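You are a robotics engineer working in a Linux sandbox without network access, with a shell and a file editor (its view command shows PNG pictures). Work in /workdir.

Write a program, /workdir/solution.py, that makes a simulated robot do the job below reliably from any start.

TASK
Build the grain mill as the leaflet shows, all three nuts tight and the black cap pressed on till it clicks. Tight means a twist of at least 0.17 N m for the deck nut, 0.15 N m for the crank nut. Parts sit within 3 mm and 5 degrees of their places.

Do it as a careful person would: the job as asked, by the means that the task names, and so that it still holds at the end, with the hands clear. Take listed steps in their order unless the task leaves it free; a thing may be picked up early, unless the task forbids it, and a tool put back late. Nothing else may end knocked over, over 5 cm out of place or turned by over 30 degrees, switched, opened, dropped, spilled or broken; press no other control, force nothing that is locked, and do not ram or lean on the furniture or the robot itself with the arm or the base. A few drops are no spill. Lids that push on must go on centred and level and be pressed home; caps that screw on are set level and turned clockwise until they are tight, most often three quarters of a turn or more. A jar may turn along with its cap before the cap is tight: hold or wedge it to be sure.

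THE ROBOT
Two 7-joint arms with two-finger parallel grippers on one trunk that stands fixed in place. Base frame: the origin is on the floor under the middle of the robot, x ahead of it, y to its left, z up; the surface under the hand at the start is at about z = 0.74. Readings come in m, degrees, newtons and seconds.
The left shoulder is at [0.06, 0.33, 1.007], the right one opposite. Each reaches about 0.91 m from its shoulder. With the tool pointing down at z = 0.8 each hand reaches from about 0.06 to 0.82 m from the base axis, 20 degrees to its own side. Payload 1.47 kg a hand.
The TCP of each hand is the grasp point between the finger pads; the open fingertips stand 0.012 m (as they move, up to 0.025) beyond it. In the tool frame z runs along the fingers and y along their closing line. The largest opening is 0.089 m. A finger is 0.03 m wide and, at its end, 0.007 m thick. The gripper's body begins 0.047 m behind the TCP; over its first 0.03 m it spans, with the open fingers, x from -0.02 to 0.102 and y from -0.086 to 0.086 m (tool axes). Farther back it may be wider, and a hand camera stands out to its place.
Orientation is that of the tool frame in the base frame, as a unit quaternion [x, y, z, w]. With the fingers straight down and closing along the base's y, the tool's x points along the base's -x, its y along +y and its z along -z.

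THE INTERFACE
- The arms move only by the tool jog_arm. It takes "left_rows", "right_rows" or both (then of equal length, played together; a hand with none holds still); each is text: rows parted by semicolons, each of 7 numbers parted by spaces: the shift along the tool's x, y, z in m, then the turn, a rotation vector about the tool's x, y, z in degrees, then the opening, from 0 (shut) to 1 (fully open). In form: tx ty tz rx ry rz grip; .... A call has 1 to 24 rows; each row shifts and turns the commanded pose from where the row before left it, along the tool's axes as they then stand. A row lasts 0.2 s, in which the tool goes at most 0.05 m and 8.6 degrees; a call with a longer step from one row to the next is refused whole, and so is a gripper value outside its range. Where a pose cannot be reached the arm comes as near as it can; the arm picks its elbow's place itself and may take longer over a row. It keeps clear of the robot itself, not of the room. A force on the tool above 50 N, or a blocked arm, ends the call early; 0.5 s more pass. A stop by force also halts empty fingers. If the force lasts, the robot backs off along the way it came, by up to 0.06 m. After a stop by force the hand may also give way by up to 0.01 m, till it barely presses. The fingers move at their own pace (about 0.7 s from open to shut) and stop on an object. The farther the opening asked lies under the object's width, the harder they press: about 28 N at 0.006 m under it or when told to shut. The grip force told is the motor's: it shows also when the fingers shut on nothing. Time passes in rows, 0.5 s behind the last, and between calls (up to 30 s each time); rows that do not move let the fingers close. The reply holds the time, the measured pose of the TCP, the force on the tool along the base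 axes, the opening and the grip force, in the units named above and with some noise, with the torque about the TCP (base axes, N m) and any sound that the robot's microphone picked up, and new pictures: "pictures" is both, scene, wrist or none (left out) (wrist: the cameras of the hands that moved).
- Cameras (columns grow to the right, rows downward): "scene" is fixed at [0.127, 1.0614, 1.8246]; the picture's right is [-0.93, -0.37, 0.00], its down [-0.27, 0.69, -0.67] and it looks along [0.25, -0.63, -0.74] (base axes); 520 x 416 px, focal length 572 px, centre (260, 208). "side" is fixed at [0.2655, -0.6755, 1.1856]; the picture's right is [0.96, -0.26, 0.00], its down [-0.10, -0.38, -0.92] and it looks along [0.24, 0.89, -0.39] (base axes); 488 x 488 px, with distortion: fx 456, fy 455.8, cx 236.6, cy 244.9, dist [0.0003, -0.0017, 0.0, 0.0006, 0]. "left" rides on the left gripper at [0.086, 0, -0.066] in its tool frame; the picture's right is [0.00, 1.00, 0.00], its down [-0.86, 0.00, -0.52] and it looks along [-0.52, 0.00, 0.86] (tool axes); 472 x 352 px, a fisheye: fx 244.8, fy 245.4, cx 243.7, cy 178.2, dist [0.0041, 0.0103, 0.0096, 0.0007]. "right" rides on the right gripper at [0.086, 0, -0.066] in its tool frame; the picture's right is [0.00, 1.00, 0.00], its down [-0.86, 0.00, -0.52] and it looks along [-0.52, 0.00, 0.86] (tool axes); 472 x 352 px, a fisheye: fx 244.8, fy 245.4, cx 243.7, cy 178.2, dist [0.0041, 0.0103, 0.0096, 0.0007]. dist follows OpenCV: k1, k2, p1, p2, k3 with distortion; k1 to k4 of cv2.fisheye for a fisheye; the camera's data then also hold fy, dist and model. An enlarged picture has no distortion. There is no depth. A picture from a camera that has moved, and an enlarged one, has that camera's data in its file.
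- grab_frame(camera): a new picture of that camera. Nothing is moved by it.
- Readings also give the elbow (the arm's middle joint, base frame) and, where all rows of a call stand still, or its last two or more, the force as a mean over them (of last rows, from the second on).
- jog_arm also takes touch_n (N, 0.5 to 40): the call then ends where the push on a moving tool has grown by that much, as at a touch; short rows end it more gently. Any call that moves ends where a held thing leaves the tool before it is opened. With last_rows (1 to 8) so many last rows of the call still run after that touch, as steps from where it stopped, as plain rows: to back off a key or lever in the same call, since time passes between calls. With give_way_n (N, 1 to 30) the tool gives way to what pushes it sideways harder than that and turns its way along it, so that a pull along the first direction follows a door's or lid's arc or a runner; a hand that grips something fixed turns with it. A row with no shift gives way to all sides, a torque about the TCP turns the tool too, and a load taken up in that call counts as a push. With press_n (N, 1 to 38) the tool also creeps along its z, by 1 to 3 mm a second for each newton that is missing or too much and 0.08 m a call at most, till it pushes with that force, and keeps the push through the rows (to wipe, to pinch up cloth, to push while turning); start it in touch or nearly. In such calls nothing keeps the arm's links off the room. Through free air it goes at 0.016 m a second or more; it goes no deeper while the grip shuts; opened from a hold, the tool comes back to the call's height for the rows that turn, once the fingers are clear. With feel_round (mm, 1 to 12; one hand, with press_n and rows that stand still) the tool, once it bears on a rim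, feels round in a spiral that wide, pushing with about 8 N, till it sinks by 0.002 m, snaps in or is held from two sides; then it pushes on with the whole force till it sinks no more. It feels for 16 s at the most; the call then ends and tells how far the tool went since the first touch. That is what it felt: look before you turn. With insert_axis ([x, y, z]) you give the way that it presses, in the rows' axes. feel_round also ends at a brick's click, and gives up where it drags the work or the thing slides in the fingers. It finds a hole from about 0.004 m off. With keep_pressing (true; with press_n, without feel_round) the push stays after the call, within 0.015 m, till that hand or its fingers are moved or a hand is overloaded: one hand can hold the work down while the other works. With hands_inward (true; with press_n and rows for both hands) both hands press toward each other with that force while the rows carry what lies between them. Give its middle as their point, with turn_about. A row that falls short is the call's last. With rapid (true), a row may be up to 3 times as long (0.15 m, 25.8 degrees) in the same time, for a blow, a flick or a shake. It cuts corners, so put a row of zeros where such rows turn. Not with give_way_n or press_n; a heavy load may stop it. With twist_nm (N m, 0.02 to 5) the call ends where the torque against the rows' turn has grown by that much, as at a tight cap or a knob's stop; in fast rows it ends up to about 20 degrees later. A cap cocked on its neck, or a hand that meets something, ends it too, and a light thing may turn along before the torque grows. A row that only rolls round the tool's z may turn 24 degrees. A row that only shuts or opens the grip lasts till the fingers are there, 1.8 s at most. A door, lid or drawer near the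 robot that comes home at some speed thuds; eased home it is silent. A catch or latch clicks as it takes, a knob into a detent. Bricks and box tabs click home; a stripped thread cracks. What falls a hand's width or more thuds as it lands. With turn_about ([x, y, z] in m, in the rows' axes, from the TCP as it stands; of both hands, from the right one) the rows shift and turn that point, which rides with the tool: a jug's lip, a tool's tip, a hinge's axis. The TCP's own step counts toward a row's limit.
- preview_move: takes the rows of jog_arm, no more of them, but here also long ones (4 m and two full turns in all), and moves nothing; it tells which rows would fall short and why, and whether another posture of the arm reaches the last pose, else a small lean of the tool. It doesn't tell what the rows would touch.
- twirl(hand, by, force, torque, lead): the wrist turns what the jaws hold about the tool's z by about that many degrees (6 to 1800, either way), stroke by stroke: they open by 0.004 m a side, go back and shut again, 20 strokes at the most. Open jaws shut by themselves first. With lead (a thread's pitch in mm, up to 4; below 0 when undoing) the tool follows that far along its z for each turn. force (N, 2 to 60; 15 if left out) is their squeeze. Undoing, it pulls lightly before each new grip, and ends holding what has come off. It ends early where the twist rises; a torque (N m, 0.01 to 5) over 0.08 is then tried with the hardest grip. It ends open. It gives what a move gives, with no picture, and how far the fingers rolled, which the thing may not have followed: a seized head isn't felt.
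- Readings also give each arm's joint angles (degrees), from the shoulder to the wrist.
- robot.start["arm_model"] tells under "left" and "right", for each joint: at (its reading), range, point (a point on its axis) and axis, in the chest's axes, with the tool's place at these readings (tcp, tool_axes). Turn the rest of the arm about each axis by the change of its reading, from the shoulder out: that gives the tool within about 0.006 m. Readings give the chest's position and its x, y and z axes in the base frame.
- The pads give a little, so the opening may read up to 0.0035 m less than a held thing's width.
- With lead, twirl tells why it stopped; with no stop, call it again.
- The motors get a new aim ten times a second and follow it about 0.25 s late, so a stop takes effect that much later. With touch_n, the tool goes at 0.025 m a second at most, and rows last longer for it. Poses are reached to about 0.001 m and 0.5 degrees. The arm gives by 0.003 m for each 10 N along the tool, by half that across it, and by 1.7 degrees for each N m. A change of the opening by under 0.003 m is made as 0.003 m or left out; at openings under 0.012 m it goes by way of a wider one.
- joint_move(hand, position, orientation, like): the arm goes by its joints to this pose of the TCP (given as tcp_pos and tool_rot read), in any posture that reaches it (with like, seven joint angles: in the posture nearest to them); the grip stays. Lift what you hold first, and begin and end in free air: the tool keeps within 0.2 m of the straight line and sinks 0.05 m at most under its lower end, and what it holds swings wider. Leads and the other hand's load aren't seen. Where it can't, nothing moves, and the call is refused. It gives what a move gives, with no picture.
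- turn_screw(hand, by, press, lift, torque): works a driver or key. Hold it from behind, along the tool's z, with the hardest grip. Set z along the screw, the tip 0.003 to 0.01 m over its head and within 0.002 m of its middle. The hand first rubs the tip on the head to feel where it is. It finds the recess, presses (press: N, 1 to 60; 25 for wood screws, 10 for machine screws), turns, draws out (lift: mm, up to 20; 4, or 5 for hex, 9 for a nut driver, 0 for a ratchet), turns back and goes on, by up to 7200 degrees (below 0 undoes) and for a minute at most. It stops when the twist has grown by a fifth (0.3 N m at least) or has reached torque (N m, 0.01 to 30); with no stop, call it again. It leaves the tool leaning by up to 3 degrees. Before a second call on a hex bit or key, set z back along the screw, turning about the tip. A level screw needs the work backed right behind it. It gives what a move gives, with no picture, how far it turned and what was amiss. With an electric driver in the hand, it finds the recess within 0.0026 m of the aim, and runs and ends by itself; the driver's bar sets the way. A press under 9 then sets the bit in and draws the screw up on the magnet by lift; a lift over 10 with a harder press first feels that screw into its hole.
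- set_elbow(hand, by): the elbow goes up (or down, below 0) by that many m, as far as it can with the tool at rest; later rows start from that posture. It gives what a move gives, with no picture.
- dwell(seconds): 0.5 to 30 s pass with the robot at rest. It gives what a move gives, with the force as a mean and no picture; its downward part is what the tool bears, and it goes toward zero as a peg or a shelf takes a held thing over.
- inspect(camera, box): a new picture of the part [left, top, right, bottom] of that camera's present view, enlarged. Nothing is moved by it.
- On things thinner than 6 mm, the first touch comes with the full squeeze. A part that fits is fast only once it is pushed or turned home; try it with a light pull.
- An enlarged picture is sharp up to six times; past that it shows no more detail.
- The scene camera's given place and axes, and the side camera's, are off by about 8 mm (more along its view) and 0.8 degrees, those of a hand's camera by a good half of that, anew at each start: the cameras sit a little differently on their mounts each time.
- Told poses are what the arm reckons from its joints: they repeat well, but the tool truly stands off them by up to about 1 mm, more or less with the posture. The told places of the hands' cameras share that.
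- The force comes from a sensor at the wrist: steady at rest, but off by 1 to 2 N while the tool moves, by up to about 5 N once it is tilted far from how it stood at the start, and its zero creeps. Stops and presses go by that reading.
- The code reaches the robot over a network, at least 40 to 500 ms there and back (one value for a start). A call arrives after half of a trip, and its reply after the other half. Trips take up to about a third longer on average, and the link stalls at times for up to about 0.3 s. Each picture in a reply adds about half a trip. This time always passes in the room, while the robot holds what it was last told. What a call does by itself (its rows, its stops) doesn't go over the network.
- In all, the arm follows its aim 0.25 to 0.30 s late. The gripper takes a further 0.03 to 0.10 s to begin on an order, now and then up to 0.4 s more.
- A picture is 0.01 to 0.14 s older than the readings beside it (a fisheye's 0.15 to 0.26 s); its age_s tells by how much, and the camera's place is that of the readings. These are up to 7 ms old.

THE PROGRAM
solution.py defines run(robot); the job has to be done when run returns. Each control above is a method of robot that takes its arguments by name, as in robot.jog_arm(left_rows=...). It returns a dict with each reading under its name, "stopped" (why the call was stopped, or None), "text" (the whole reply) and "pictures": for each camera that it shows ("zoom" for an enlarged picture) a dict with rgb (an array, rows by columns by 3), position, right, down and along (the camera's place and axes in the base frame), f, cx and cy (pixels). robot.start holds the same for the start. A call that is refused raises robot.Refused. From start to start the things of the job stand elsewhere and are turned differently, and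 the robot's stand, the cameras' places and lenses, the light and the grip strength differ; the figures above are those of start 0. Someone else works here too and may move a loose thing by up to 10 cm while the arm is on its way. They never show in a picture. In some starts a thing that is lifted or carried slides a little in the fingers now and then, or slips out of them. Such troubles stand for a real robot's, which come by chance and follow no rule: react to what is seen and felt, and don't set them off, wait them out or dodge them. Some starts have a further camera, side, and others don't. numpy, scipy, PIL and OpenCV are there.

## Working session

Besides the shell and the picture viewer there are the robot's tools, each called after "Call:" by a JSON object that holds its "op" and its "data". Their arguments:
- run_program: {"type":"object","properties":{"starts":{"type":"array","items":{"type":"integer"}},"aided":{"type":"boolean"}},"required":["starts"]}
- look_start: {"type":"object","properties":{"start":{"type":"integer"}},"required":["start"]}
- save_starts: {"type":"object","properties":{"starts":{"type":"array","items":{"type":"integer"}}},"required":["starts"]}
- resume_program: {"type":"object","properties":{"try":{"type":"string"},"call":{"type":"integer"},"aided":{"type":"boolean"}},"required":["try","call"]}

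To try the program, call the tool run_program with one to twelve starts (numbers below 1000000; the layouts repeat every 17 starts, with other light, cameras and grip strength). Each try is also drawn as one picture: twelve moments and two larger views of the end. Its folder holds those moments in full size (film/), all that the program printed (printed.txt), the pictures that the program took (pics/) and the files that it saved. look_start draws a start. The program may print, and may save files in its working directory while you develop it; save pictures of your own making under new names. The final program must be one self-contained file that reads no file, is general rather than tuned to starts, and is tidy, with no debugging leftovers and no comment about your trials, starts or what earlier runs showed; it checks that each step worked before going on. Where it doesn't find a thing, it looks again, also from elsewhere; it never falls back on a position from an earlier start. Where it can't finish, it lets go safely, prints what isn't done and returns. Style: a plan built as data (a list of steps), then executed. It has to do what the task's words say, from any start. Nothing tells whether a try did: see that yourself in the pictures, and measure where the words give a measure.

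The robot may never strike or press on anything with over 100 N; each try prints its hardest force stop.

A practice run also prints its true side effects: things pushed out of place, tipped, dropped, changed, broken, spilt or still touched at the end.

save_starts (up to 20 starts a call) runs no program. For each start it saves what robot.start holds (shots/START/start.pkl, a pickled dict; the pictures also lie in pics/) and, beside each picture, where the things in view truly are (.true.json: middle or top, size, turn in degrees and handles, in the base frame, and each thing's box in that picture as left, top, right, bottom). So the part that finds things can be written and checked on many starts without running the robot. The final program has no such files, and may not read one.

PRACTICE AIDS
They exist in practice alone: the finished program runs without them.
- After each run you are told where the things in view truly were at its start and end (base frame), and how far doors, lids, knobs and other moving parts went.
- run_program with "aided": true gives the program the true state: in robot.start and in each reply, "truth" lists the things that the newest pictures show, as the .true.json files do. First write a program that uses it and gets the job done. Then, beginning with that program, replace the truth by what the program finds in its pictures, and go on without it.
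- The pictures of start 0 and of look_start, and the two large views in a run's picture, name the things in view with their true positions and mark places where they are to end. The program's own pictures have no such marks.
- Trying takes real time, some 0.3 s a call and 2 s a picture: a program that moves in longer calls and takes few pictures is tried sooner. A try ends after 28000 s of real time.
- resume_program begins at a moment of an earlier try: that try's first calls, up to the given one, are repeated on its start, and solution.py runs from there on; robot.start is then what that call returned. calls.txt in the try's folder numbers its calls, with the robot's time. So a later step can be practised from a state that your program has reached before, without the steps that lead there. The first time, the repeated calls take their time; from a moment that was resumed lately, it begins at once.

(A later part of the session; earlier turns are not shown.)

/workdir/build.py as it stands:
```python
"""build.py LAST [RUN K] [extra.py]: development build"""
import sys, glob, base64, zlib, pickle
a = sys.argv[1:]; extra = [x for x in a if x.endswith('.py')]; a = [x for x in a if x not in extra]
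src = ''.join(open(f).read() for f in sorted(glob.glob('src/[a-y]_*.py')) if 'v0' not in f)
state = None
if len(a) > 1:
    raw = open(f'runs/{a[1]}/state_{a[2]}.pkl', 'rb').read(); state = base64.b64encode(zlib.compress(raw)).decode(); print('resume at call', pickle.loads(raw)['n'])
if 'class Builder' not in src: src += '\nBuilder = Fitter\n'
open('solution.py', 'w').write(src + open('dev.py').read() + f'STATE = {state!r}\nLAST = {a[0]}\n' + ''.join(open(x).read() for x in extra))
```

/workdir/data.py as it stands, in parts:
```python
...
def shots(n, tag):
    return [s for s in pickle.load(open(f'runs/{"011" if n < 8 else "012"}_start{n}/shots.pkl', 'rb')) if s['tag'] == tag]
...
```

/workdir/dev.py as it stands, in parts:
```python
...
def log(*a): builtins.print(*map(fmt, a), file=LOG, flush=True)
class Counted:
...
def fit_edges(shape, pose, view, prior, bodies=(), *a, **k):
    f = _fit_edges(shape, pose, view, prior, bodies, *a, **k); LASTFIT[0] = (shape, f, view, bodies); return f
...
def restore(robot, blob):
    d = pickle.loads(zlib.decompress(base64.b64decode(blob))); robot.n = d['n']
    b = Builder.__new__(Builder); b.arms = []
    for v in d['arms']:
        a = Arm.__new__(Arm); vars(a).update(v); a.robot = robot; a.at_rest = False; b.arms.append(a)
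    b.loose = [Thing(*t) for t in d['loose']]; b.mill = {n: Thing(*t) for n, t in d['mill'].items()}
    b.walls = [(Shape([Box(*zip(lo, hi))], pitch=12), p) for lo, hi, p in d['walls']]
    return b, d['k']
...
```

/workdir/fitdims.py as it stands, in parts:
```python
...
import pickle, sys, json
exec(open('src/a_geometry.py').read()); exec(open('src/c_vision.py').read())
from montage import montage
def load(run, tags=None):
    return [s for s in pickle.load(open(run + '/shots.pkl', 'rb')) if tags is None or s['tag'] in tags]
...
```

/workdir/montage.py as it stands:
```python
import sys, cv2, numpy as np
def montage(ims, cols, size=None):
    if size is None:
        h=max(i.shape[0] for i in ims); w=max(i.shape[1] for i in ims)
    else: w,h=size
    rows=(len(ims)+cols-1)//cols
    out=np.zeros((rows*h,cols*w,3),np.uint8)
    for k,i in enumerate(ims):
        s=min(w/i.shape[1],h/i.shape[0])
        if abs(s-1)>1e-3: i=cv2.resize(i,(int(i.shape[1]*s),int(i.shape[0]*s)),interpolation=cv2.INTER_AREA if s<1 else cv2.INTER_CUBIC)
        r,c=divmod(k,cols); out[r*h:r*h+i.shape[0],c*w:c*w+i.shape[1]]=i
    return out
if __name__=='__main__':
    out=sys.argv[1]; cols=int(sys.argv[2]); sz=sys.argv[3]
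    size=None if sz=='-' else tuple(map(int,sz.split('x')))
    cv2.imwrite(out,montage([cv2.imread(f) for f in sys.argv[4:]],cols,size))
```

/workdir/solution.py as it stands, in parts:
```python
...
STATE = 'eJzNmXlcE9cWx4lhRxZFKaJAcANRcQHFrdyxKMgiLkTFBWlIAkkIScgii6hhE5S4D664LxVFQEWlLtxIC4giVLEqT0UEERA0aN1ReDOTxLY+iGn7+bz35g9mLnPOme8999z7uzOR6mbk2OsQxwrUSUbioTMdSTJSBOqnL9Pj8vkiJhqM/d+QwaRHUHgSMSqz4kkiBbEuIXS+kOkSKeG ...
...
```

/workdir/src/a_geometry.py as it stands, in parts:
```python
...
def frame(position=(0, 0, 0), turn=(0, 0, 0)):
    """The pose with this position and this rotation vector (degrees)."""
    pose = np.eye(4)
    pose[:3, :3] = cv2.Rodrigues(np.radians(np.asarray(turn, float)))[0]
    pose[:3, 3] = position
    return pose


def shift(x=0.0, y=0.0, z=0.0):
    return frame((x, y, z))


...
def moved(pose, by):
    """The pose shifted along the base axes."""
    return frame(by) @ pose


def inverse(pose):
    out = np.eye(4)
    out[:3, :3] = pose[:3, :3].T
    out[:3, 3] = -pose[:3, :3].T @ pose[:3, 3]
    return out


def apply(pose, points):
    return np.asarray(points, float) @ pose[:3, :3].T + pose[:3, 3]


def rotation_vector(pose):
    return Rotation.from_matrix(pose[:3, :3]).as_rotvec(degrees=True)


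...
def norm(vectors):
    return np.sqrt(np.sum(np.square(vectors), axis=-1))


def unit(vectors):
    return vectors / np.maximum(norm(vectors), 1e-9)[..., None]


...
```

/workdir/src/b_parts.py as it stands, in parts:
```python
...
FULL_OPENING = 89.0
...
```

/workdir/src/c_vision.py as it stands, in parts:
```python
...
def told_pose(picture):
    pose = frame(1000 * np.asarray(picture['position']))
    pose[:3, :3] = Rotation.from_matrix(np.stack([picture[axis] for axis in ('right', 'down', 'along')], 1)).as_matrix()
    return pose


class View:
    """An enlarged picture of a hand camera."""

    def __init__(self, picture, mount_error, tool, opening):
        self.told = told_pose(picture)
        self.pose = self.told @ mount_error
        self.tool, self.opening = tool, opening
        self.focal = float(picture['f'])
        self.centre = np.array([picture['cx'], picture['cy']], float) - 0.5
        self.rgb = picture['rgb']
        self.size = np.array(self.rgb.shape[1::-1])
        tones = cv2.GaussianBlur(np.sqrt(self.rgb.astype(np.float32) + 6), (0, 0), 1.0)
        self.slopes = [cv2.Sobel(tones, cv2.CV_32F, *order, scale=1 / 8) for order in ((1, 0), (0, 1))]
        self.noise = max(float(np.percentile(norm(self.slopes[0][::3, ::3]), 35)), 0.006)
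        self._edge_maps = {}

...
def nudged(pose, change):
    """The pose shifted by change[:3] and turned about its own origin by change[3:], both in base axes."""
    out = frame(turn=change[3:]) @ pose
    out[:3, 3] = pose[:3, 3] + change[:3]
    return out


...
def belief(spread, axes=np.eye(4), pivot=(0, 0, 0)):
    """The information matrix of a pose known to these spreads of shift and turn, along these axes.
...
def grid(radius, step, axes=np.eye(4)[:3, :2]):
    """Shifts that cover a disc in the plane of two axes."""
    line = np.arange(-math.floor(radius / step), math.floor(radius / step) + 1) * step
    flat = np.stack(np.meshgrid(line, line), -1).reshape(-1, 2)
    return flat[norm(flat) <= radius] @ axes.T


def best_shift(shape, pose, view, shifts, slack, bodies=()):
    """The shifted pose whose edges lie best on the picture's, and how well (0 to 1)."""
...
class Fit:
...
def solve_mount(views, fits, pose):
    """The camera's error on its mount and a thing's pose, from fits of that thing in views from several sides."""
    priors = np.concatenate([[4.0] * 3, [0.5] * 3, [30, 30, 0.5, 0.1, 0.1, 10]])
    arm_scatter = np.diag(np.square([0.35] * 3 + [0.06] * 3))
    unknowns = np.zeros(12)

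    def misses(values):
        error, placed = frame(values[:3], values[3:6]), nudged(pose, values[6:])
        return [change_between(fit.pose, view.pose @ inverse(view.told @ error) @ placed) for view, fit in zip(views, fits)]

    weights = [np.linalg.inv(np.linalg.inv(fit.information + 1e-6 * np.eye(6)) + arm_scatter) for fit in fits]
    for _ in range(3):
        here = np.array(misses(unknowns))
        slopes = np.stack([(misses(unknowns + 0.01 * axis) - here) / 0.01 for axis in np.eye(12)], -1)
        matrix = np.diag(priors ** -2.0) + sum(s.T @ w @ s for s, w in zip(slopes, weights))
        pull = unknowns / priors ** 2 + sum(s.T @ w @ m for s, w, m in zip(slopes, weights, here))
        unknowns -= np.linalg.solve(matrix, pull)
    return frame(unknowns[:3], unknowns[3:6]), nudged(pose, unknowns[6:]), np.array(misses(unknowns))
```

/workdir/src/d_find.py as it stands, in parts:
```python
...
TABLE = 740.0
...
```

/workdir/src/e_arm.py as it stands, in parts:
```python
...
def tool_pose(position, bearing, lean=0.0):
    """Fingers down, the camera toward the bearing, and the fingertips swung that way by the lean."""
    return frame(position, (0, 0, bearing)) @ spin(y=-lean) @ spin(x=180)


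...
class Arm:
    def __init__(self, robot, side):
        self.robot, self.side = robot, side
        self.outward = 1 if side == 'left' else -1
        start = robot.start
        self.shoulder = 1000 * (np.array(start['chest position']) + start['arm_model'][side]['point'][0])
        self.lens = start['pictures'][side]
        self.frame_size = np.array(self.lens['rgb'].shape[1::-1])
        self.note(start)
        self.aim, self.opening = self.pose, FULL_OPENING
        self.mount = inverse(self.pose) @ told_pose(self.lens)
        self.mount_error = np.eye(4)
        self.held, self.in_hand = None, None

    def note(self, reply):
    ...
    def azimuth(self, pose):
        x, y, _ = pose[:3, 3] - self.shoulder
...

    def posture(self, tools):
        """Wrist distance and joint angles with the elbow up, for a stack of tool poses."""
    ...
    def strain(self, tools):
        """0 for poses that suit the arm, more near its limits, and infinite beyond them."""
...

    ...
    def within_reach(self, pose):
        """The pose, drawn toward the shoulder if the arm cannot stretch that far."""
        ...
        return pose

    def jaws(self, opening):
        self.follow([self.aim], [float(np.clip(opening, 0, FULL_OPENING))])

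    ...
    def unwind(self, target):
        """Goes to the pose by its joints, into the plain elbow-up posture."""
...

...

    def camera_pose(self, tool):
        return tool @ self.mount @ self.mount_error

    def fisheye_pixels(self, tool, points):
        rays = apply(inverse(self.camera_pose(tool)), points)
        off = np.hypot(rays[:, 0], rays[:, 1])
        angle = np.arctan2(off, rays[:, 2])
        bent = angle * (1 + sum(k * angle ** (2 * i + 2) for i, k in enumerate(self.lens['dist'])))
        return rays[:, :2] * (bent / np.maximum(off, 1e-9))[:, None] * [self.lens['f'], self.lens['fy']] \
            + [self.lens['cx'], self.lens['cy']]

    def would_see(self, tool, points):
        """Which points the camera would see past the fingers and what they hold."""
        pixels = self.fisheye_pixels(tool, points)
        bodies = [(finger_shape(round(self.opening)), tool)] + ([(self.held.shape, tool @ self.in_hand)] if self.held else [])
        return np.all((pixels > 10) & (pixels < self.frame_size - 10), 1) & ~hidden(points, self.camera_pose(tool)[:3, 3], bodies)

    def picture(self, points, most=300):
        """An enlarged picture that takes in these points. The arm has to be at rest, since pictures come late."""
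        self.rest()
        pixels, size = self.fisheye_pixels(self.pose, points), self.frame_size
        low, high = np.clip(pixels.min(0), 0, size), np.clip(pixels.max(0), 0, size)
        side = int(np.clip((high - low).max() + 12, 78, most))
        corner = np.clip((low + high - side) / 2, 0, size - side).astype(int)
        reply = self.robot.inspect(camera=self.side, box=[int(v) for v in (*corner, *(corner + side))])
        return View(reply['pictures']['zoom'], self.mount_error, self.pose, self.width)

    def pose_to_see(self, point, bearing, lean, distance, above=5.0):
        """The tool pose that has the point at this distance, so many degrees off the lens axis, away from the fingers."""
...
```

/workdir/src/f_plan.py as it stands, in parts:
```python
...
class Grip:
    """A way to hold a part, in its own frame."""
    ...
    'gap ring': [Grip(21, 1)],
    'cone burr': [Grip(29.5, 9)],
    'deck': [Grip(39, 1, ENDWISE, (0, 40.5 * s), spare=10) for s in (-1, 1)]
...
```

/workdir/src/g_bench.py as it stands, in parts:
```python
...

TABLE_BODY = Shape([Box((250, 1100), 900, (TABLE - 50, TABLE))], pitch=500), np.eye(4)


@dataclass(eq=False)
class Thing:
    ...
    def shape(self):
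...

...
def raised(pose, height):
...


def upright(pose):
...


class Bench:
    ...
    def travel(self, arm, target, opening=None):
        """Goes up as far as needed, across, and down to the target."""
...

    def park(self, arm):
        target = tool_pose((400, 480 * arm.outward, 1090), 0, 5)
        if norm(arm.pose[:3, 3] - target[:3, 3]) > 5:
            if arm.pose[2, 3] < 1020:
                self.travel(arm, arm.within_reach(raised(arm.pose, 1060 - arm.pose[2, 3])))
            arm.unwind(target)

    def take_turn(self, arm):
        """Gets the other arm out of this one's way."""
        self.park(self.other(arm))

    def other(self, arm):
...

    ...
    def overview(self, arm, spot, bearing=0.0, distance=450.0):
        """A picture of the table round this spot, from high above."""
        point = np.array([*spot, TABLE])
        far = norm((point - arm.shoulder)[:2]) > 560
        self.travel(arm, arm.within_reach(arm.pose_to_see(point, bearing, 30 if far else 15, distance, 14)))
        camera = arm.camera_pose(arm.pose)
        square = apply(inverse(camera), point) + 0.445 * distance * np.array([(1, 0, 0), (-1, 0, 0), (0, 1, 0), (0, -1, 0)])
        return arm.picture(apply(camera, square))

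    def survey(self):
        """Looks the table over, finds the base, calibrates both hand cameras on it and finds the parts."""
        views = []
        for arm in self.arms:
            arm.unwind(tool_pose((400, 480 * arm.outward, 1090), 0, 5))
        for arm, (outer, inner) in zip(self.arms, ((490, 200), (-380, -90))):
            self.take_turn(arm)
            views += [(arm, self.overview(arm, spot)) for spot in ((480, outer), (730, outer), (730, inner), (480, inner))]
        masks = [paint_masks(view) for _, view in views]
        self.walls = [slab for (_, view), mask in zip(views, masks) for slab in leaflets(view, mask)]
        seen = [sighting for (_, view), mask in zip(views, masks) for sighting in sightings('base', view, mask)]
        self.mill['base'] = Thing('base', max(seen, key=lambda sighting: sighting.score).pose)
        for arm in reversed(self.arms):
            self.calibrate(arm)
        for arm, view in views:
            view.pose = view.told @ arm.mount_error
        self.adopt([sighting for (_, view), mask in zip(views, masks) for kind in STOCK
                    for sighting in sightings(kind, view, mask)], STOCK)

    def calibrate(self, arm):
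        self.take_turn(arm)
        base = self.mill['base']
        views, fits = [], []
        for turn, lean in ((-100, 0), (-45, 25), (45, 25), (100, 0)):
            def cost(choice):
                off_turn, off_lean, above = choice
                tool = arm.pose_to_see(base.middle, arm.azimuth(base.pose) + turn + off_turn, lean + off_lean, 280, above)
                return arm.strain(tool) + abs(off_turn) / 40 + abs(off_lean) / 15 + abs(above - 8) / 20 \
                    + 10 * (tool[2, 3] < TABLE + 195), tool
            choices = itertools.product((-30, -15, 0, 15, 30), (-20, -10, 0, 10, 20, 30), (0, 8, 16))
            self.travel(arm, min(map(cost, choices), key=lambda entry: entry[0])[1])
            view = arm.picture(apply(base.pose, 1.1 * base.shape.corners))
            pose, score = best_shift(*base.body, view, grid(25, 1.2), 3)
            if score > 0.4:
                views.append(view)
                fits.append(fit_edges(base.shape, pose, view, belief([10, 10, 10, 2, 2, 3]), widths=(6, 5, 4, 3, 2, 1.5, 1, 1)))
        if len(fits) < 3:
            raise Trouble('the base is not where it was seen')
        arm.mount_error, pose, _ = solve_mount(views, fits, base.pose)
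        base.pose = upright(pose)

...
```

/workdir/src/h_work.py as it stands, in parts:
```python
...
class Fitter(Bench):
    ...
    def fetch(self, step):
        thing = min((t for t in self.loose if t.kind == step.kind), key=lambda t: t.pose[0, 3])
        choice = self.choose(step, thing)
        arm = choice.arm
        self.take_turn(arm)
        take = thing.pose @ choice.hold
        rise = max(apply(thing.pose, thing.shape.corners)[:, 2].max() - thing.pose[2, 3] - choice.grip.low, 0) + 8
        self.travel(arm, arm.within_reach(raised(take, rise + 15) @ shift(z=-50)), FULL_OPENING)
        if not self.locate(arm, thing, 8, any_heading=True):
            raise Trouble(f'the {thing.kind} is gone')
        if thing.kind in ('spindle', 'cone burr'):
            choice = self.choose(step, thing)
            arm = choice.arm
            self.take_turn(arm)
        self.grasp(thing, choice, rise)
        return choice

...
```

View /workdir/v/m.png

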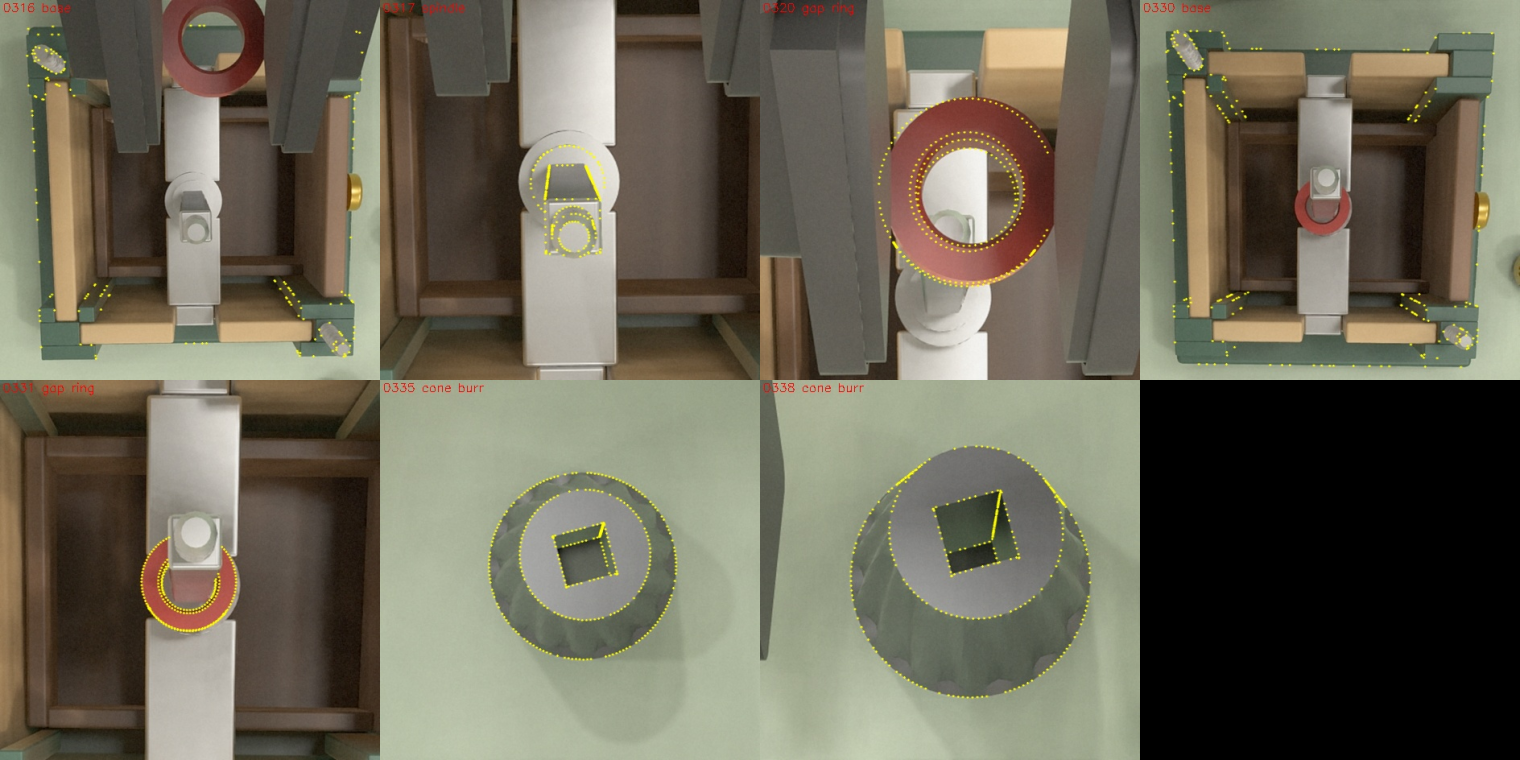

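```bash
cd /workdir && cat data.py | head -40; cat > /tmp/t.py <<'E'
import sys; sys.path.insert(0,'/workdir')
from data import *
for n in (0,1):
  for s in shots(n, ''):
    print({k:(v if not isinstance(v,(dict,np.ndarray)) else '..') for k,v in s.items()}); break
E
python /tmp/t.py 2>&1 | cut -c1-600
```

```text
import pickle, json, glob, sys, time
for _f in sorted(glob.glob('src/[a-y]_*.py')):
    if 'v0' not in _f: exec(open(_f).read())
from montage import montage
np.set_printoptions(suppress=True, linewidth=200, precision=2)
def shots(n, tag):
    return [s for s in pickle.load(open(f'runs/{"011" if n < 8 else "012"}_start{n}/shots.pkl', 'rb')) if s['tag'] == tag]
def truth(n):
    T = {}
    for f in glob.glob(f'shots/{n}/pics/*.true.json'):
        for x in json.load(open(f))['things']: T[(x['name'], tuple(x['centre']))] = x
    return list(T.values())
def view_of(s, err=np.eye(4)): return View(s, err, s['tool'], s['width'])
def bgr(rgb, g=0.75): return np.clip(255 * (rgb[:, :, ::-1] / 255.) ** g, 0, 255).astype(np.uint8)
NAMES={'mill base':'base','notched side panel':'notched panel','plain back panel':'plain panel','meal drawer':'drawer','spindle bridge':'bridge','square spindle':'spindle','gap ring':'gap ring','cone burr':'cone burr','bearing sleeve':'sleeve','mill deck':'deck','ring burr':'ring burr','copper hopper':'hopper','mill crank':'crank','crank grip':'crank grip','deck nut':'deck nut'}
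def true_pose(t):
    k=NAMES[t['name']]; S=SHAPES[k]; R=spin(z=t['yaw'])
    c=np.array(t['centre'])*1000; p=c-apply(R,S.middle)
    p[2]={'notched panel':746,'plain panel':746,'spindle':745,'deck':p[2]}.get(k,740)
    return k,moved(R,p)
def true_things(n):
    L=[true_pose(t) for t in truth(n)]
    for k,p in list(L):
        if k=='spindle': L.append(('stand',moved(p,(0,0,-5))))
        if k=='plain panel': L.append(('rack',moved(p,(0,0,-6))))
    return L
```

```bash
cd /workdir && cat > /tmp/t.py <<'E'
import sys; sys.path.insert(0,'/workdir')
from data import *
for n in (0,1):
  for s in pickle.load(open(f'runs/011_start{n}/shots.pkl','rb')):
    m=inverse(s['tool'])@told_pose(s); print(n,s['tag'],s.get('side'),s['tool'][:3,3],m[:3,3],rotation_vector(m))
E
python /tmp/t.py 2>&1 | cut -c1-200; python - <<'E'
import pickle,numpy as np
np.set_printoptions(suppress=True,precision=3)
d=pickle.load(open('/workdir/runs/017_start0/state_7.pkl','rb'))
for a in d['arms']: print(a['mount'],a['mount_error'])
E
```

```text
0 survey None [ 429.06  491.44 1103.99] [ 86.87   0.4  -65.87] [-24.4  -24.39  87.6 ]
0 survey None [ 586.25  490.98 1077.84] [ 86.87   0.4  -65.87] [-24.4  -24.39  87.6 ]
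0 survey None [ 586.42  201.29 1078.01] [ 86.87   0.4  -65.87] [-24.4  -24.39  87.6 ]
0 survey None [ 429.09  201.85 1103.52] [ 86.87   0.4  -65.87] [-24.4  -24.39  87.6 ]
0 cal None [606.21 131.62 989.39] [ 86.87   0.4  -65.87] [-24.4  -24.39  87.6 ]
0 cal None [542.71 175.86 975.84] [ 86.87   0.4  -65.87] [-24.4  -24.39  87.6 ]
0 cal None [617.94 173.75 990.12] [ 86.87   0.4  -65.87] [-24.4  -24.39  87.6 ]
0 survey None [ 427.75 -384.28 1102.32] [ 87.4  -1.3 -66.7] [-24.4  -24.41  87.62]
0 survey None [ 586.05 -383.65 1076.62] [ 87.4  -1.3 -66.7] [-24.4  -24.41  87.62]
0 survey None [ 585.6   -93.93 1077.14] [ 87.4  -1.3 -66.7] [-24.4  -24.41  87.62]
0 survey None [ 427.3   -94.36 1102.51] [ 87.4  -1.3 -66.7] [-24.4  -24.41  87.62]
0 cal None [613.55  63.82 958.8 ] [ 87.4  -1.3 -66.7] [-24.4  -24.41  87.62]
0 cal None [559.41  97.09 974.56] [ 87.4  -1.3 -66.7] [-24.4  -24.41  87.62]
0 cal None [531.18 165.51 958.6 ] [ 87.4  -1.3 -66.7] [-24.4  -24.41  87.62]
1 survey None [ 430.86  490.6  1103.56] [ 86.2    0.43 -66.  ] [-24.36 -24.46  87.43]
1 survey None [ 588.4   490.77 1078.72] [ 86.2    0.43 -66.  ] [-24.36 -24.46  87.43]
1 survey None [ 588.38  200.89 1078.19] [ 86.2    0.43 -66.  ] [-24.36 -24.46  87.43]
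1 survey None [ 430.95  201.39 1103.41] [ 86.2    0.43 -66.  ] [-24.36 -24.46  87.43]
1 cal None [588.73 -49.42 989.06] [ 86.2    0.43 -66.  ] [-24.36 -24.46  87.43]
1 cal None [542.63  10.   975.33] [ 86.2    0.43 -66.  ] [-24.36 -24.46  87.43]
1 cal None [614.13  -9.14 988.42] [ 86.2    0.43 -66.  ] [-24.36 -24.46  87.43]
1 survey None [ 426.01 -382.39 1101.61] [ 88.2   -0.29 -66.8 ] [-24.31 -24.56  87.46]
1 survey None [ 584.23 -382.51 1076.17] [ 88.2   -0.29 -66.8 ] [-24.31 -24.56  87.46]
1 survey None [ 583.57  -92.12 1076.24] [ 88.2   -0.29 -66.8 ] [-24.31 -24.56  87.46]
1 survey None [ 426.37  -92.44 1101.39] [ 88.2   -0.29 -66.8 ] [-24.31 -24.56  87.46]
1 cal None [608.29 -52.08 988.08] [ 88.2   -0.29 -66.8 ] [-24.31 -24.56  87.46]
1 cal None [535.76 -71.23 973.14] [ 88.2   -0.29 -66.8 ] [-24.31 -24.56  87.46]
1 cal None [591.48 -16.16 988.36] [ 88.2   -0.29 -66.8 ] [-24.31 -24.56  87.46]
[[ -0.     -0.856  -0.517  86.868]
 [  1.     -0.      0.      0.4  ]
 [ -0.     -0.517   0.856 -65.874]
 [  0.      0.      0.      1.   ]] [[ 1.     0.003  0.006 -1.406]
 [-0.003  1.     0.004 -1.044]
 [-0.006 -0.004  1.    -0.617]
 [ 0.     0.     0.     1.   ]]
[[ -0.001  -0.856  -0.517  87.4  ]
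 [  1.     -0.001  -0.     -1.3  ]
 [ -0.     -0.517   0.856 -66.7  ]
 [  0.      0.      0.      1.   ]] [[ 1.     0.001 -0.008  3.34 ]
 [-0.001  1.     0.003 -3.882]
 [ 0.008 -0.003  1.     0.095]
 [ 0.     0.     0.     1.   ]]
```

```bash
cd /workdir && cat > /tmp/x1.py <<'E'

def run(robot):
    robot = Counted(robot)
    bench, first = restore(robot, STATE)
    for arm in bench.arms[::-1]:
        bench.take_turn(arm)
        base = bench.mill['base']
        for turn, lean, dist in ((-100, 0, 280), (-45, 25, 280), (0, 20, 250), (0, 40, 200), (45, 25, 280), (100, 0, 280), (100, 30, 200), (-100, 30, 200)):
            tool = arm.within_reach(arm.pose_to_see(base.middle, arm.azimuth(base.pose) + turn, lean, dist, 8))
            if not np.isfinite(arm.strain(tool)): continue
            try: bench.travel(arm, tool)
            except Trouble as e: log(e); continue
            view = arm.picture(apply(base.pose, 1.1 * base.shape.corners))
            m = inverse(arm.pose) @ view.told
            fit = fit_edges(base.shape, best_shift(*base.body, view, grid(6, 1), 2)[0], view, belief([10, 10, 10, 2, 2, 3]), widths=(4, 3, 2, 1.5, 1, 1))
            alt = arm.pose @ arm.mount @ inverse(view.told) @ fit.pose
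            log(arm.side, turn, lean, 'cam-tool(base axes)', (view.told[:3, 3] - apply(arm.pose, (86, 0, -66))), 'rot', 10 * rotation_vector(inverse(arm.mount) @ m), 'by cam', fit.pose[:3, 3], 'by tool', alt[:3, 3], np.array(arm.joints).round().astype(int).tolist())
E
python build.py 0 014_start0 0 /tmp/x1.py
```

```text
resume at call 37
```

Call:
{"op": "resume_program", "data": {"try": "014_start0", "call": 37}}

```text
start 0: the program ran to its end; ended at 155 s after 49 calls; force stops 0; side effects: none; picture: runs/018_start0/film.png
truly, at the start (base frame, m): mill base middle [0.616, 0.151, 0.798], turned -87.0 degrees; notched side panel middle [0.671, 0.506, 0.783], turned -103.0 degrees; plain back panel middle [0.706, 0.497, 0.783], turned -103.0 degrees; notched side panel middle [0.741, 0.489, 0.783], turned -103.0 degrees; meal drawer middle [0.607, 0.352, 0.776], turned -90.0 degrees; spindle bridge middle [0.431, 0.245, 0.75], turned 53.0 degrees; square spindle middle [0.666, 0.027, 0.806], turned -73.0 degrees; gap ring middle [0.563, -0.106, 0.743], turned 7.0 degrees; cone burr middle [0.431, -0.184, 0.75], turned 45.0 degrees; bearing sleeve middle [0.658, -0.203, 0.765], turned -119.0 degrees; mill deck middle [0.482, 0.528, 0.754], turned 148.0 degrees; ring burr middle [0.575, 0.008, 0.753], turned 25.0 degrees; copper hopper middle [0.702, -0.088, 0.762], turned -90.0 degrees; mill crank middle [0.558, -0.166, 0.766], turned 24.0 degrees; crank grip middle [0.462, -0.007, 0.755], turned -6.0 degrees; deck nut middle [0.506, 0.171, 0.746], turned -40.0 degrees
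truly, at the end (base frame, m): mill base middle [0.616, 0.151, 0.798], turned -87.0 degrees; notched side panel middle [0.671, 0.506, 0.783], turned -103.0 degrees; plain back panel middle [0.706, 0.497, 0.783], turned -103.0 degrees; notched side panel middle [0.741, 0.489, 0.783], turned -103.0 degrees; meal drawer middle [0.607, 0.352, 0.776], turned -90.0 degrees; spindle bridge middle [0.431, 0.245, 0.75], turned 53.0 degrees; square spindle middle [0.666, 0.027, 0.806], turned -73.0 degrees; gap ring middle [0.563, -0.106, 0.743], turned 7.0 degrees; cone burr middle [0.431, -0.184, 0.75], turned 45.0 degrees; bearing sleeve middle [0.658, -0.203, 0.765], turned -119.0 degrees; mill deck middle [0.482, 0.528, 0.754], turned 148.0 degrees; ring burr middle [0.575, 0.008, 0.753], turned 25.0 degrees; copper hopper middle [0.702, -0.088, 0.762], turned -90.0 degrees; mill crank middle [0.558, -0.166, 0.766], turned 24.0 degrees; crank grip middle [0.462, -0.007, 0.755], turned -6.0 degrees; deck nut middle [0.506, 0.171, 0.746], turned -40.0 degrees
```

```bash
cd /workdir && cut -c1-220 runs/018_start0/log.txt | head -40
```

```text
  #42 crept [0.0 -0.1 0.7]
right -100 0 cam-tool(base axes) [-0.6 -1.9 0.9] rot [0.9 -0.3 -0.2] by cam [615.8 149.4 740.1] by tool [617.8 151.0 740.1] [27, 52, 33, 41, -25, 92, 106]
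right -45 25 cam-tool(base axes) [-0.7 -1.7 0.9] rot [0.3 -0.1 -0.4] by cam [615.4 149.1 740.7] by tool [616.9 152.0 740.9] [27, 39, 36, 72, -48, 68, 74]
  #48 crept [0.1 0.0 0.3]
right 0 20 cam-tool(base axes) [-0.7 -1.4 0.8] rot [0.0 -0.2 0.6] by cam [615.5 149.0 740.8] by tool [616.3 152.1 741.2] [4, 41, 52, 83, -40, 53, 21]
right 45 25 cam-tool(base axes) [-1.2 -1.1 0.8] rot [-0.7 0.1 -0.7] by cam [615.2 149.0 740.8] by tool [615.2 151.6 741.2] [-8, 53, 67, 73, -33, 62, -35]
right 100 0 cam-tool(base axes) [-1.2 -1.3 0.6] rot [0.2 0.0 0.1] by cam [616.0 148.9 739.7] by tool [615.3 150.0 739.8] [25, 58, 57, 37, -46, 98, -85]
right 100 30 cam-tool(base axes) [-1.3 -1.3 0.9] rot [0.1 0.7 -0.6] by cam [615.5 149.0 740.2] by tool [615.2 149.4 740.4] [5, 72, 68, 41, -32, 94, -97]
right -100 30 cam-tool(base axes) [-0.5 -2.0 1.1] rot [-1.0 -0.1 -0.4] by cam [615.4 148.8 740.4] by tool [617.6 150.3 740.6] [51, 59, 13, 42, -37, 94, 120]
  #66 crept [0.0 -0.1 0.4]
left -100 0 cam-tool(base axes) [-0.8 0.2 0.1] rot [-0.6 -0.7 0.6] by cam [616.0 151.0 740.1] by tool [615.6 150.1 739.7] [4, 22, 20, 86, -8, 74, -93]
left -45 25 cam-tool(base axes) [-0.1 0.3 0.4] rot [0.3 -0.9 -0.2] by cam [616.0 151.0 740.8] by tool [615.5 149.7 740.7] [-8, 4, 15, 115, 26, 50, -72]
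left 0 20 cam-tool(base axes) [0.2 0.2 0.1] rot [-0.5 -0.4 0.1] by cam [616.0 150.7 740.5] by tool [616.7 149.7 740.6] [-1, 1, 19, 124, -1, 34, 1]
left 45 25 cam-tool(base axes) [-0.2 0.8 0.1] rot [0.3 0.5 -0.6] by cam [616.2 151.0 740.5] by tool [617.1 150.4 740.7] [6, 5, 24, 115, -30, 51, 74]
left 100 0 cam-tool(base axes) [-0.3 0.8 -0.4] rot [-0.5 0.3 -0.1] by cam [616.1 150.7 739.6] by tool [616.8 151.0 739.8] [-1, 22, 20, 86, -8, 74, 102]
  #81 crept [0.3 0.0 0.1]
left 100 30 cam-tool(base axes) [-0.3 0.8 0.3] rot [0.7 -0.2 -0.3] by cam [616.2 150.7 740.3] by tool [617.1 150.4 740.3] [25, 40, 14, 74, -35, 84, 128]
left -100 30 cam-tool(base axes) [-0.5 0.1 0.2] rot [-0.8 -0.1 0.8] by cam [616.2 151.3 740.3] by tool [615.8 150.4 740.5] [-38, 62, 70, 73, -27, 82, -94]
```

```bash
cd /workdir && python - <<'E'
import pickle
s=pickle.load(open('shots/0/start.pkl','rb'))
for side in ('left','right'): print(side,s['arm_model'][side]['range'])
E
```

```text
left [[-175.0, 175.0], [-116.0, 118.0], [-175.0, 175.0], [-3.0, 181.0], [-175.0, 175.0], [-95.0, 178.0], [-175.0, 175.0]]
right [[-175.0, 175.0], [-116.0, 118.0], [-175.0, 175.0], [-3.0, 181.0], [-175.0, 175.0], [-95.0, 178.0], [-175.0, 175.0]]
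```

```bash
cd /workdir && python - <<'E'
def sub(p, *pairs):
    s=open(p).read()
    for a,b in zip(pairs[::2],pairs[1::2]):
        assert s.count(a)==1,(p,a,s.count(a))
        s=s.replace(a,b)
    open(p,'w').write(s)
open('ed.py','w').write('''def sub(p, *pairs):
    s=open(p).read()
    for a,b in zip(pairs[::2],pairs[1::2]):
        assert s.count(a)==1,(p,a,s.count(a))
        s=s.replace(a,b)
    open(p,'w').write(s)
def between(p, a, b, new):
    s=open(p).read(); i=s.index(a); j=s.index(b,i) if b else len(s)
    open(p,'w').write(s[:i]+new+s[j:])
''')
sub('src/c_vision.py','''    def __init__(self, picture, mount_error, tool, opening):
        self.told = told_pose(picture)
        self.pose = self.told @ mount_error
        self.tool, self.opening = tool, opening
''','''    def __init__(self, picture, tool, mount, opening):
        self.tool, self.pose, self.opening = tool, tool @ mount, opening
''',
'''    """The camera's error on its mount and a thing's pose, from fits''','''    """The error in the camera's mount and a thing's pose, from fits''',
'''view.pose @ inverse(view.told @ error) @ placed)''','''view.pose @ inverse(view.pose @ error) @ placed)''',
'''    return frame(unknowns[:3], unknowns[3:6]), nudged(pose, unknowns[6:]), np.array(misses(unknowns))''','''    return frame(unknowns[:3], unknowns[3:6]), nudged(pose, unknowns[6:])''')
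sub('src/e_arm.py','''        self.mount = inverse(self.pose) @ told_pose(self.lens)
        self.mount_error = np.eye(4)
''','''        self.mount = self.told_mount = inverse(self.pose) @ told_pose(self.lens)
''','''    def camera_pose(self, tool):
        return tool @ self.mount @ self.mount_error

''','','''inverse(self.camera_pose(tool)), points)''','''inverse(tool @ self.mount), points)''',
'''self.camera_pose(tool)[:3, 3]''','''(tool @ self.mount)[:3, 3]''',
'''        reply = self.robot.inspect(camera=self.side, box=[int(v) for v in (*corner, *(corner + side))])
        return View(reply['pictures']['zoom'], self.mount_error, self.pose, self.width)
''','''        zoom = self.robot.inspect(camera=self.side, box=[int(v) for v in (*corner, *(corner + side))])['pictures']['zoom']
        tool = told_pose(zoom) @ inverse(self.told_mount)       # the camera's axes are told more finely than the tool's
        tool[:3, 3] = self.pose[:3, 3]
        return View(zoom, tool, self.mount, self.width)
''')
sub('src/g_bench.py','camera = arm.camera_pose(arm.pose)','camera = arm.pose @ arm.mount',
'view.pose = view.told @ arm.mount_error','view.pose = view.tool @ arm.mount',
'''        arm.mount_error, pose, _ = solve_mount(views, fits, base.pose)
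        base.pose = upright(pose)''','''        error, pose = solve_mount(views, fits, base.pose)
        arm.mount, base.pose = arm.mount @ error, upright(pose)''',
'''    def park(self, arm):
        target = tool_pose((400, 480 * arm.outward, 1090), 0, 5)
        if norm(arm.pose[:3, 3] - target[:3, 3]) > 5:
            if arm.pose[2, 3] < 1020:
                self.travel(arm, arm.within_reach(raised(arm.pose, 1060 - arm.pose[2, 3])))
            arm.unwind(target)

    def take_turn(self, arm):
        """Gets the other arm out of this one's way."""
        self.park(self.other(arm))
''','''    def swing(self, arm, target):
        """Goes by the joints, high over everything, to above the target. That brings the elbow back up."""
        def high(pose):
            return arm.within_reach(raised(pose, max(SWING_HEIGHT - pose[2, 3], 0)))

        if arm.pose[2, 3] < SWING_HEIGHT - 10:
            self.travel(arm, high(arm.pose))
        arm.unwind(high(target))

    def park(self, arm):
        if norm(arm.pose[:3, 3] - arm.parking[:3, 3]) > 5:
            self.swing(arm, arm.parking)

    def take_turn(self, arm):
        """Gets the other arm out of this one's way."""
        self.park(self.other(arm))

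    def head_for(self, arm, target, opening=None):
        """Travels to the target with the other arm out of the way, and in a plain posture."""
        self.take_turn(arm)
        if abs(arm.joints[2]) > 35 or arm.joints[1] < 10:
            self.swing(arm, target)
        self.travel(arm, target, opening)
''',
'''            arm.unwind(tool_pose((400, 480 * arm.outward, 1090), 0, 5))
''','''            self.park(arm)
''',
'''pitch=500), np.eye(4)
''','''pitch=500), np.eye(4)
SWING_HEIGHT = TABLE + 300
''')
sub('src/e_arm.py','''        self.held, self.in_hand = None, None
''','''        self.parking = tool_pose((500, 560 * self.outward, 1060), 0, 10)
        self.held, self.in_hand = None, None
''')
sub('src/h_work.py','''        self.take_turn(arm)
        take = thing.pose @ choice.hold
''','''        take = thing.pose @ choice.hold
''','''self.travel(arm, arm.within_reach(raised(take, rise + 15) @ shift(z=-50)), FULL_OPENING)''','''self.head_for(arm, arm.within_reach(raised(take, rise + 15) @ shift(z=-50)), FULL_OPENING)''')
sub('src/f_plan.py',"'cone burr': [Grip(29.5, 9)]","'cone burr': [Grip(32, 5, leans=(0,))]")
E
cat t_choose.py; cat > /tmp/t.py <<'E'
import sys; sys.path.insert(0,'/workdir')
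from data import *
class R: start=pickle.load(open('shots/0/start.pkl','rb'))
a=Arm(R,'left'); print(a.posture(a.parking))
for p in ((350,250,1040),(430,250,1040),(430,250,800),(350,0,1040),(620,150,1040)): print(p,a.posture(tool_pose(p,0,0)))
E
python /tmp/t.py
```

```text
from data import *
R={**pickle.load(open('fa.pkl','rb')),**pickle.load(open('fb.pkl','rb'))}
class FR: pass
def bench_of(n):
    r=FR(); r.start=pickle.load(open(f'shots/{n}/start.pkl','rb')); b=Fitter(r)
    T=true_things(n); b.mill['base']=Thing(*next(t for t in T if t[0]=='base'))
    b.loose=[Thing(*t) for t in T if t[0] not in('base','deck nut')]
    b.adopt([Sighting(*c) for c in R[n]],{'deck nut':2,'cap':1,'crank nut':1})
    for s in shots(n,'survey'):
        v=view_of(s); b.walls+=leaflets(v,paint_masks(v))
    return b
if __name__=='__main__':
  for n in map(int,sys.argv[1:]):
    b=bench_of(n); out=[]; t0=time.time()
    for st in PLAN:
        th=min((t for t in b.loose if t.kind==st.kind),key=lambda t:t.pose[0,3])
        try:
            c=b.choose(st,th); out.append('%s%d%s%s'%(c.arm.side[0].upper(),round(180-tilt(c.hold)),'*' if c.grip.cost else '','/%d'%c.slide if c.slide else ''))
        except Trouble as e: out.append('FAIL:'+st.name)
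        b.loose.remove(th); th.pose=b.seat(st,st.turns[0]); b.mill[st.name]=th
    print(n,*out,'%.0fs'%(time.time()-t0),flush=True)
(np.float64(477.9716989614905), array([-29.73,  -3.84,   0.  , 108.38,   5.37,  66.84, -31.47]))
(350, 250, 1040) (np.float64(359.017435192591), array([ 15.42, -35.25,   0.  , 136.31,   0.  ,  78.93,  15.42]))
(430, 250, 1040) (np.float64(412.1655378346507), array([ 12.2 , -19.51,   0.  , 124.51,   0.  ,  74.99,  12.2 ]))
(430, 250, 800) (np.float64(305.1695112204478), array([ 12.2 ,   1.08,   0.  , 147.53,   0.  ,  31.38,  12.2 ]))
(350, 0, 1040) (np.float64(458.6324528258701), array([ 48.69,  -7.74,   0.  , 113.34,   0.  ,  74.39,  48.69]))
(620, 150, 1040) (np.float64(583.704486608845), array([17.82, 22.88,  0.  , 74.9 ,  0.  , 82.21, 17.82]))
```

```bash
cd /workdir && python - <<'E'
from ed import *
sub('src/e_arm.py',"tool_pose((500, 560 * self.outward, 1060), 0, 10)","tool_pose((560, 600 * self.outward, 1050), 30 * self.outward)",
'''    def jaws(self, opening):''','''    def stretched(self, pose):
        """The pose, pushed away from the shoulder till the upper arm leans forward."""
        outward = unit((pose[:3, 3] - self.shoulder) * [1, 1, 0])
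        while self.posture(pose)[1][1] < 15:
            pose = moved(pose, 5 * outward)
        return pose

    def jaws(self, opening):''')
sub('src/g_bench.py',"arm.unwind(high(target))","arm.unwind(arm.stretched(high(target)))",
"if abs(arm.joints[2]) > 35 or arm.joints[1] < 10:","if arm.joints[1] < 0 or not -15 < arm.joints[2] < 60:")
E
cat > /tmp/t.py <<'E'
import sys; sys.path.insert(0,'/workdir')
from data import *
class R: start=pickle.load(open('shots/0/start.pkl','rb'))
a=Arm(R,'left'); print(a.posture(a.parking))
E
python /tmp/t.py; python build.py 10
```

```text
(np.float64(571.2662149272734), array([-28.37,  18.37,   0.  ,  79.74,   0.  ,  81.88,   1.63]))
```

Call:
{"op": "run_program", "data": {"starts": [0,1]}}

```text
start 0: the program ran to its end; ended at 503 s after 368 calls; force stops 0; side effects: mill cone is still touched; picture: runs/019_start0/film.png
truly, at the start (base frame, m): mill base middle [0.616, 0.151, 0.798], turned -87.0 degrees; notched side panel middle [0.671, 0.506, 0.783], turned -103.0 degrees; plain back panel middle [0.706, 0.497, 0.783], turned -103.0 degrees; notched side panel middle [0.741, 0.489, 0.783], turned -103.0 degrees; meal drawer middle [0.607, 0.352, 0.776], turned -90.0 degrees; spindle bridge middle [0.431, 0.245, 0.75], turned 53.0 degrees; square spindle middle [0.666, 0.027, 0.806], turned -73.0 degrees; gap ring middle [0.563, -0.106, 0.743], turned 7.0 degrees; cone burr middle [0.431, -0.184, 0.75], turned 45.0 degrees; bearing sleeve middle [0.658, -0.203, 0.765], turned -119.0 degrees; mill deck middle [0.482, 0.528, 0.754], turned 148.0 degrees; ring burr middle [0.575, 0.008, 0.753], turned 25.0 degrees; copper hopper middle [0.702, -0.088, 0.762], turned -90.0 degrees; mill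 crank middle [0.558, -0.166, 0.766], turned 24.0 degrees; crank grip middle [0.462, -0.007, 0.755], turned -6.0 degrees; deck nut middle [0.506, 0.171, 0.746], turned -40.0 degrees
truly, at the end (base frame, m): mill base middle [0.616, 0.151, 0.798], turned -87.0 degrees; notched side panel middle [0.615, 0.199, 0.795], turned -177.0 degrees; plain back panel middle [0.664, 0.154, 0.795], turned 92.0 degrees; notched side panel middle [0.619, 0.102, 0.795], turned -177.0 degrees; meal drawer middle [0.602, 0.149, 0.794], turned -87.0 degrees; spindle bridge middle [0.617, 0.151, 0.803], turned -87.0 degrees; square spindle middle [0.617, 0.151, 0.857], turned -86.0 degrees; gap ring middle [0.617, 0.151, 0.82], turned -4.0 degrees; cone burr middle [0.432, -0.185, 0.771], turned 47.0 degrees; bearing sleeve middle [0.658, -0.203, 0.765], turned -119.0 degrees; mill deck middle [0.482, 0.528, 0.754], turned 148.0 degrees; ring burr middle [0.575, 0.008, 0.753], turned 25.0 degrees; copper hopper middle [0.702, -0.088, 0.762], turned -90.0 degrees; mill crank middle [0.558, -0.166, 0.766], turned 24.0 degrees; crank grip middle [0.462, -0.007, 0.755], turned -6.0 degrees; deck nut middle [0.506, 0.171, 0.746], turned -40.0 degrees
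FAILED Trouble('the cone burr is not in the hand as it should be')

start 1: the program ran to its end; ended at 431 s after 296 calls; force stops 0; side effects: none; picture: runs/019_start1/film.png
truly, at the start (base frame, m): mill base middle [0.605, -0.032, 0.798], turned -4.0 degrees; notched side panel middle [0.637, 0.358, 0.783], turned -80.0 degrees; plain back panel middle [0.673, 0.364, 0.783], turned -80.0 degrees; notched side panel middle [0.708, 0.37, 0.783], turned -80.0 degrees; meal drawer middle [0.63, 0.237, 0.776], turned -11.0 degrees; spindle bridge middle [0.407, 0.094, 0.75], turned 137.0 degrees; square spindle middle [0.737, -0.138, 0.806], turned -73.0 degrees; gap ring middle [0.468, -0.053, 0.743], turned 95.0 degrees; cone burr middle [0.365, -0.241, 0.75], turned 157.0 degrees; bearing sleeve middle [0.548, 0.159, 0.765], turned -174.0 degrees; mill deck middle [0.394, 0.248, 0.746], turned 2.0 degrees; ring burr middle [0.62, -0.29, 0.753], turned 9.0 degrees; copper hopper middle [0.748, -0.255, 0.762], turned -180.0 degrees; mill crank middle [0.618, -0.153, 0.766], turned 4.0 degrees; crank grip middle [0.529, -0.164, 0.755], turned 8.0 degrees; deck nut middle [0.689, 0.125, 0.746], turned 89.0 degrees
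truly, at the end (base frame, m): mill base middle [0.605, -0.032, 0.798], turned -4.0 degrees; notched side panel middle [0.558, -0.029, 0.795], turned -94.0 degrees; plain back panel middle [0.609, 0.016, 0.795], turned -4.0 degrees; notched side panel middle [0.653, -0.036, 0.795], turned -94.0 degrees; meal drawer middle [0.606, -0.046, 0.794], turned -4.0 degrees; spindle bridge middle [0.605, -0.033, 0.803], turned 176.0 degrees; square spindle middle [0.605, -0.033, 0.857], turned -95.0 degrees; gap ring middle [0.605, -0.033, 0.82], turned 96.0 degrees; cone burr middle [0.305, -0.307, 0.75], turned 146.0 degrees; bearing sleeve middle [0.548, 0.159, 0.765], turned -174.0 degrees; mill deck middle [0.394, 0.248, 0.746], turned 2.0 degrees; ring burr middle [0.62, -0.29, 0.753], turned 9.0 degrees; copper hopper middle [0.748, -0.255, 0.762], turned -180.0 degrees; mill crank middle [0.618, -0.153, 0.766], turned 4.0 degrees; crank grip middle [0.529, -0.164, 0.755], turned 8.0 degrees; deck nut middle [0.689, 0.125, 0.746], turned 89.0 degrees
FAILED Trouble('the cone burr is gone')
```

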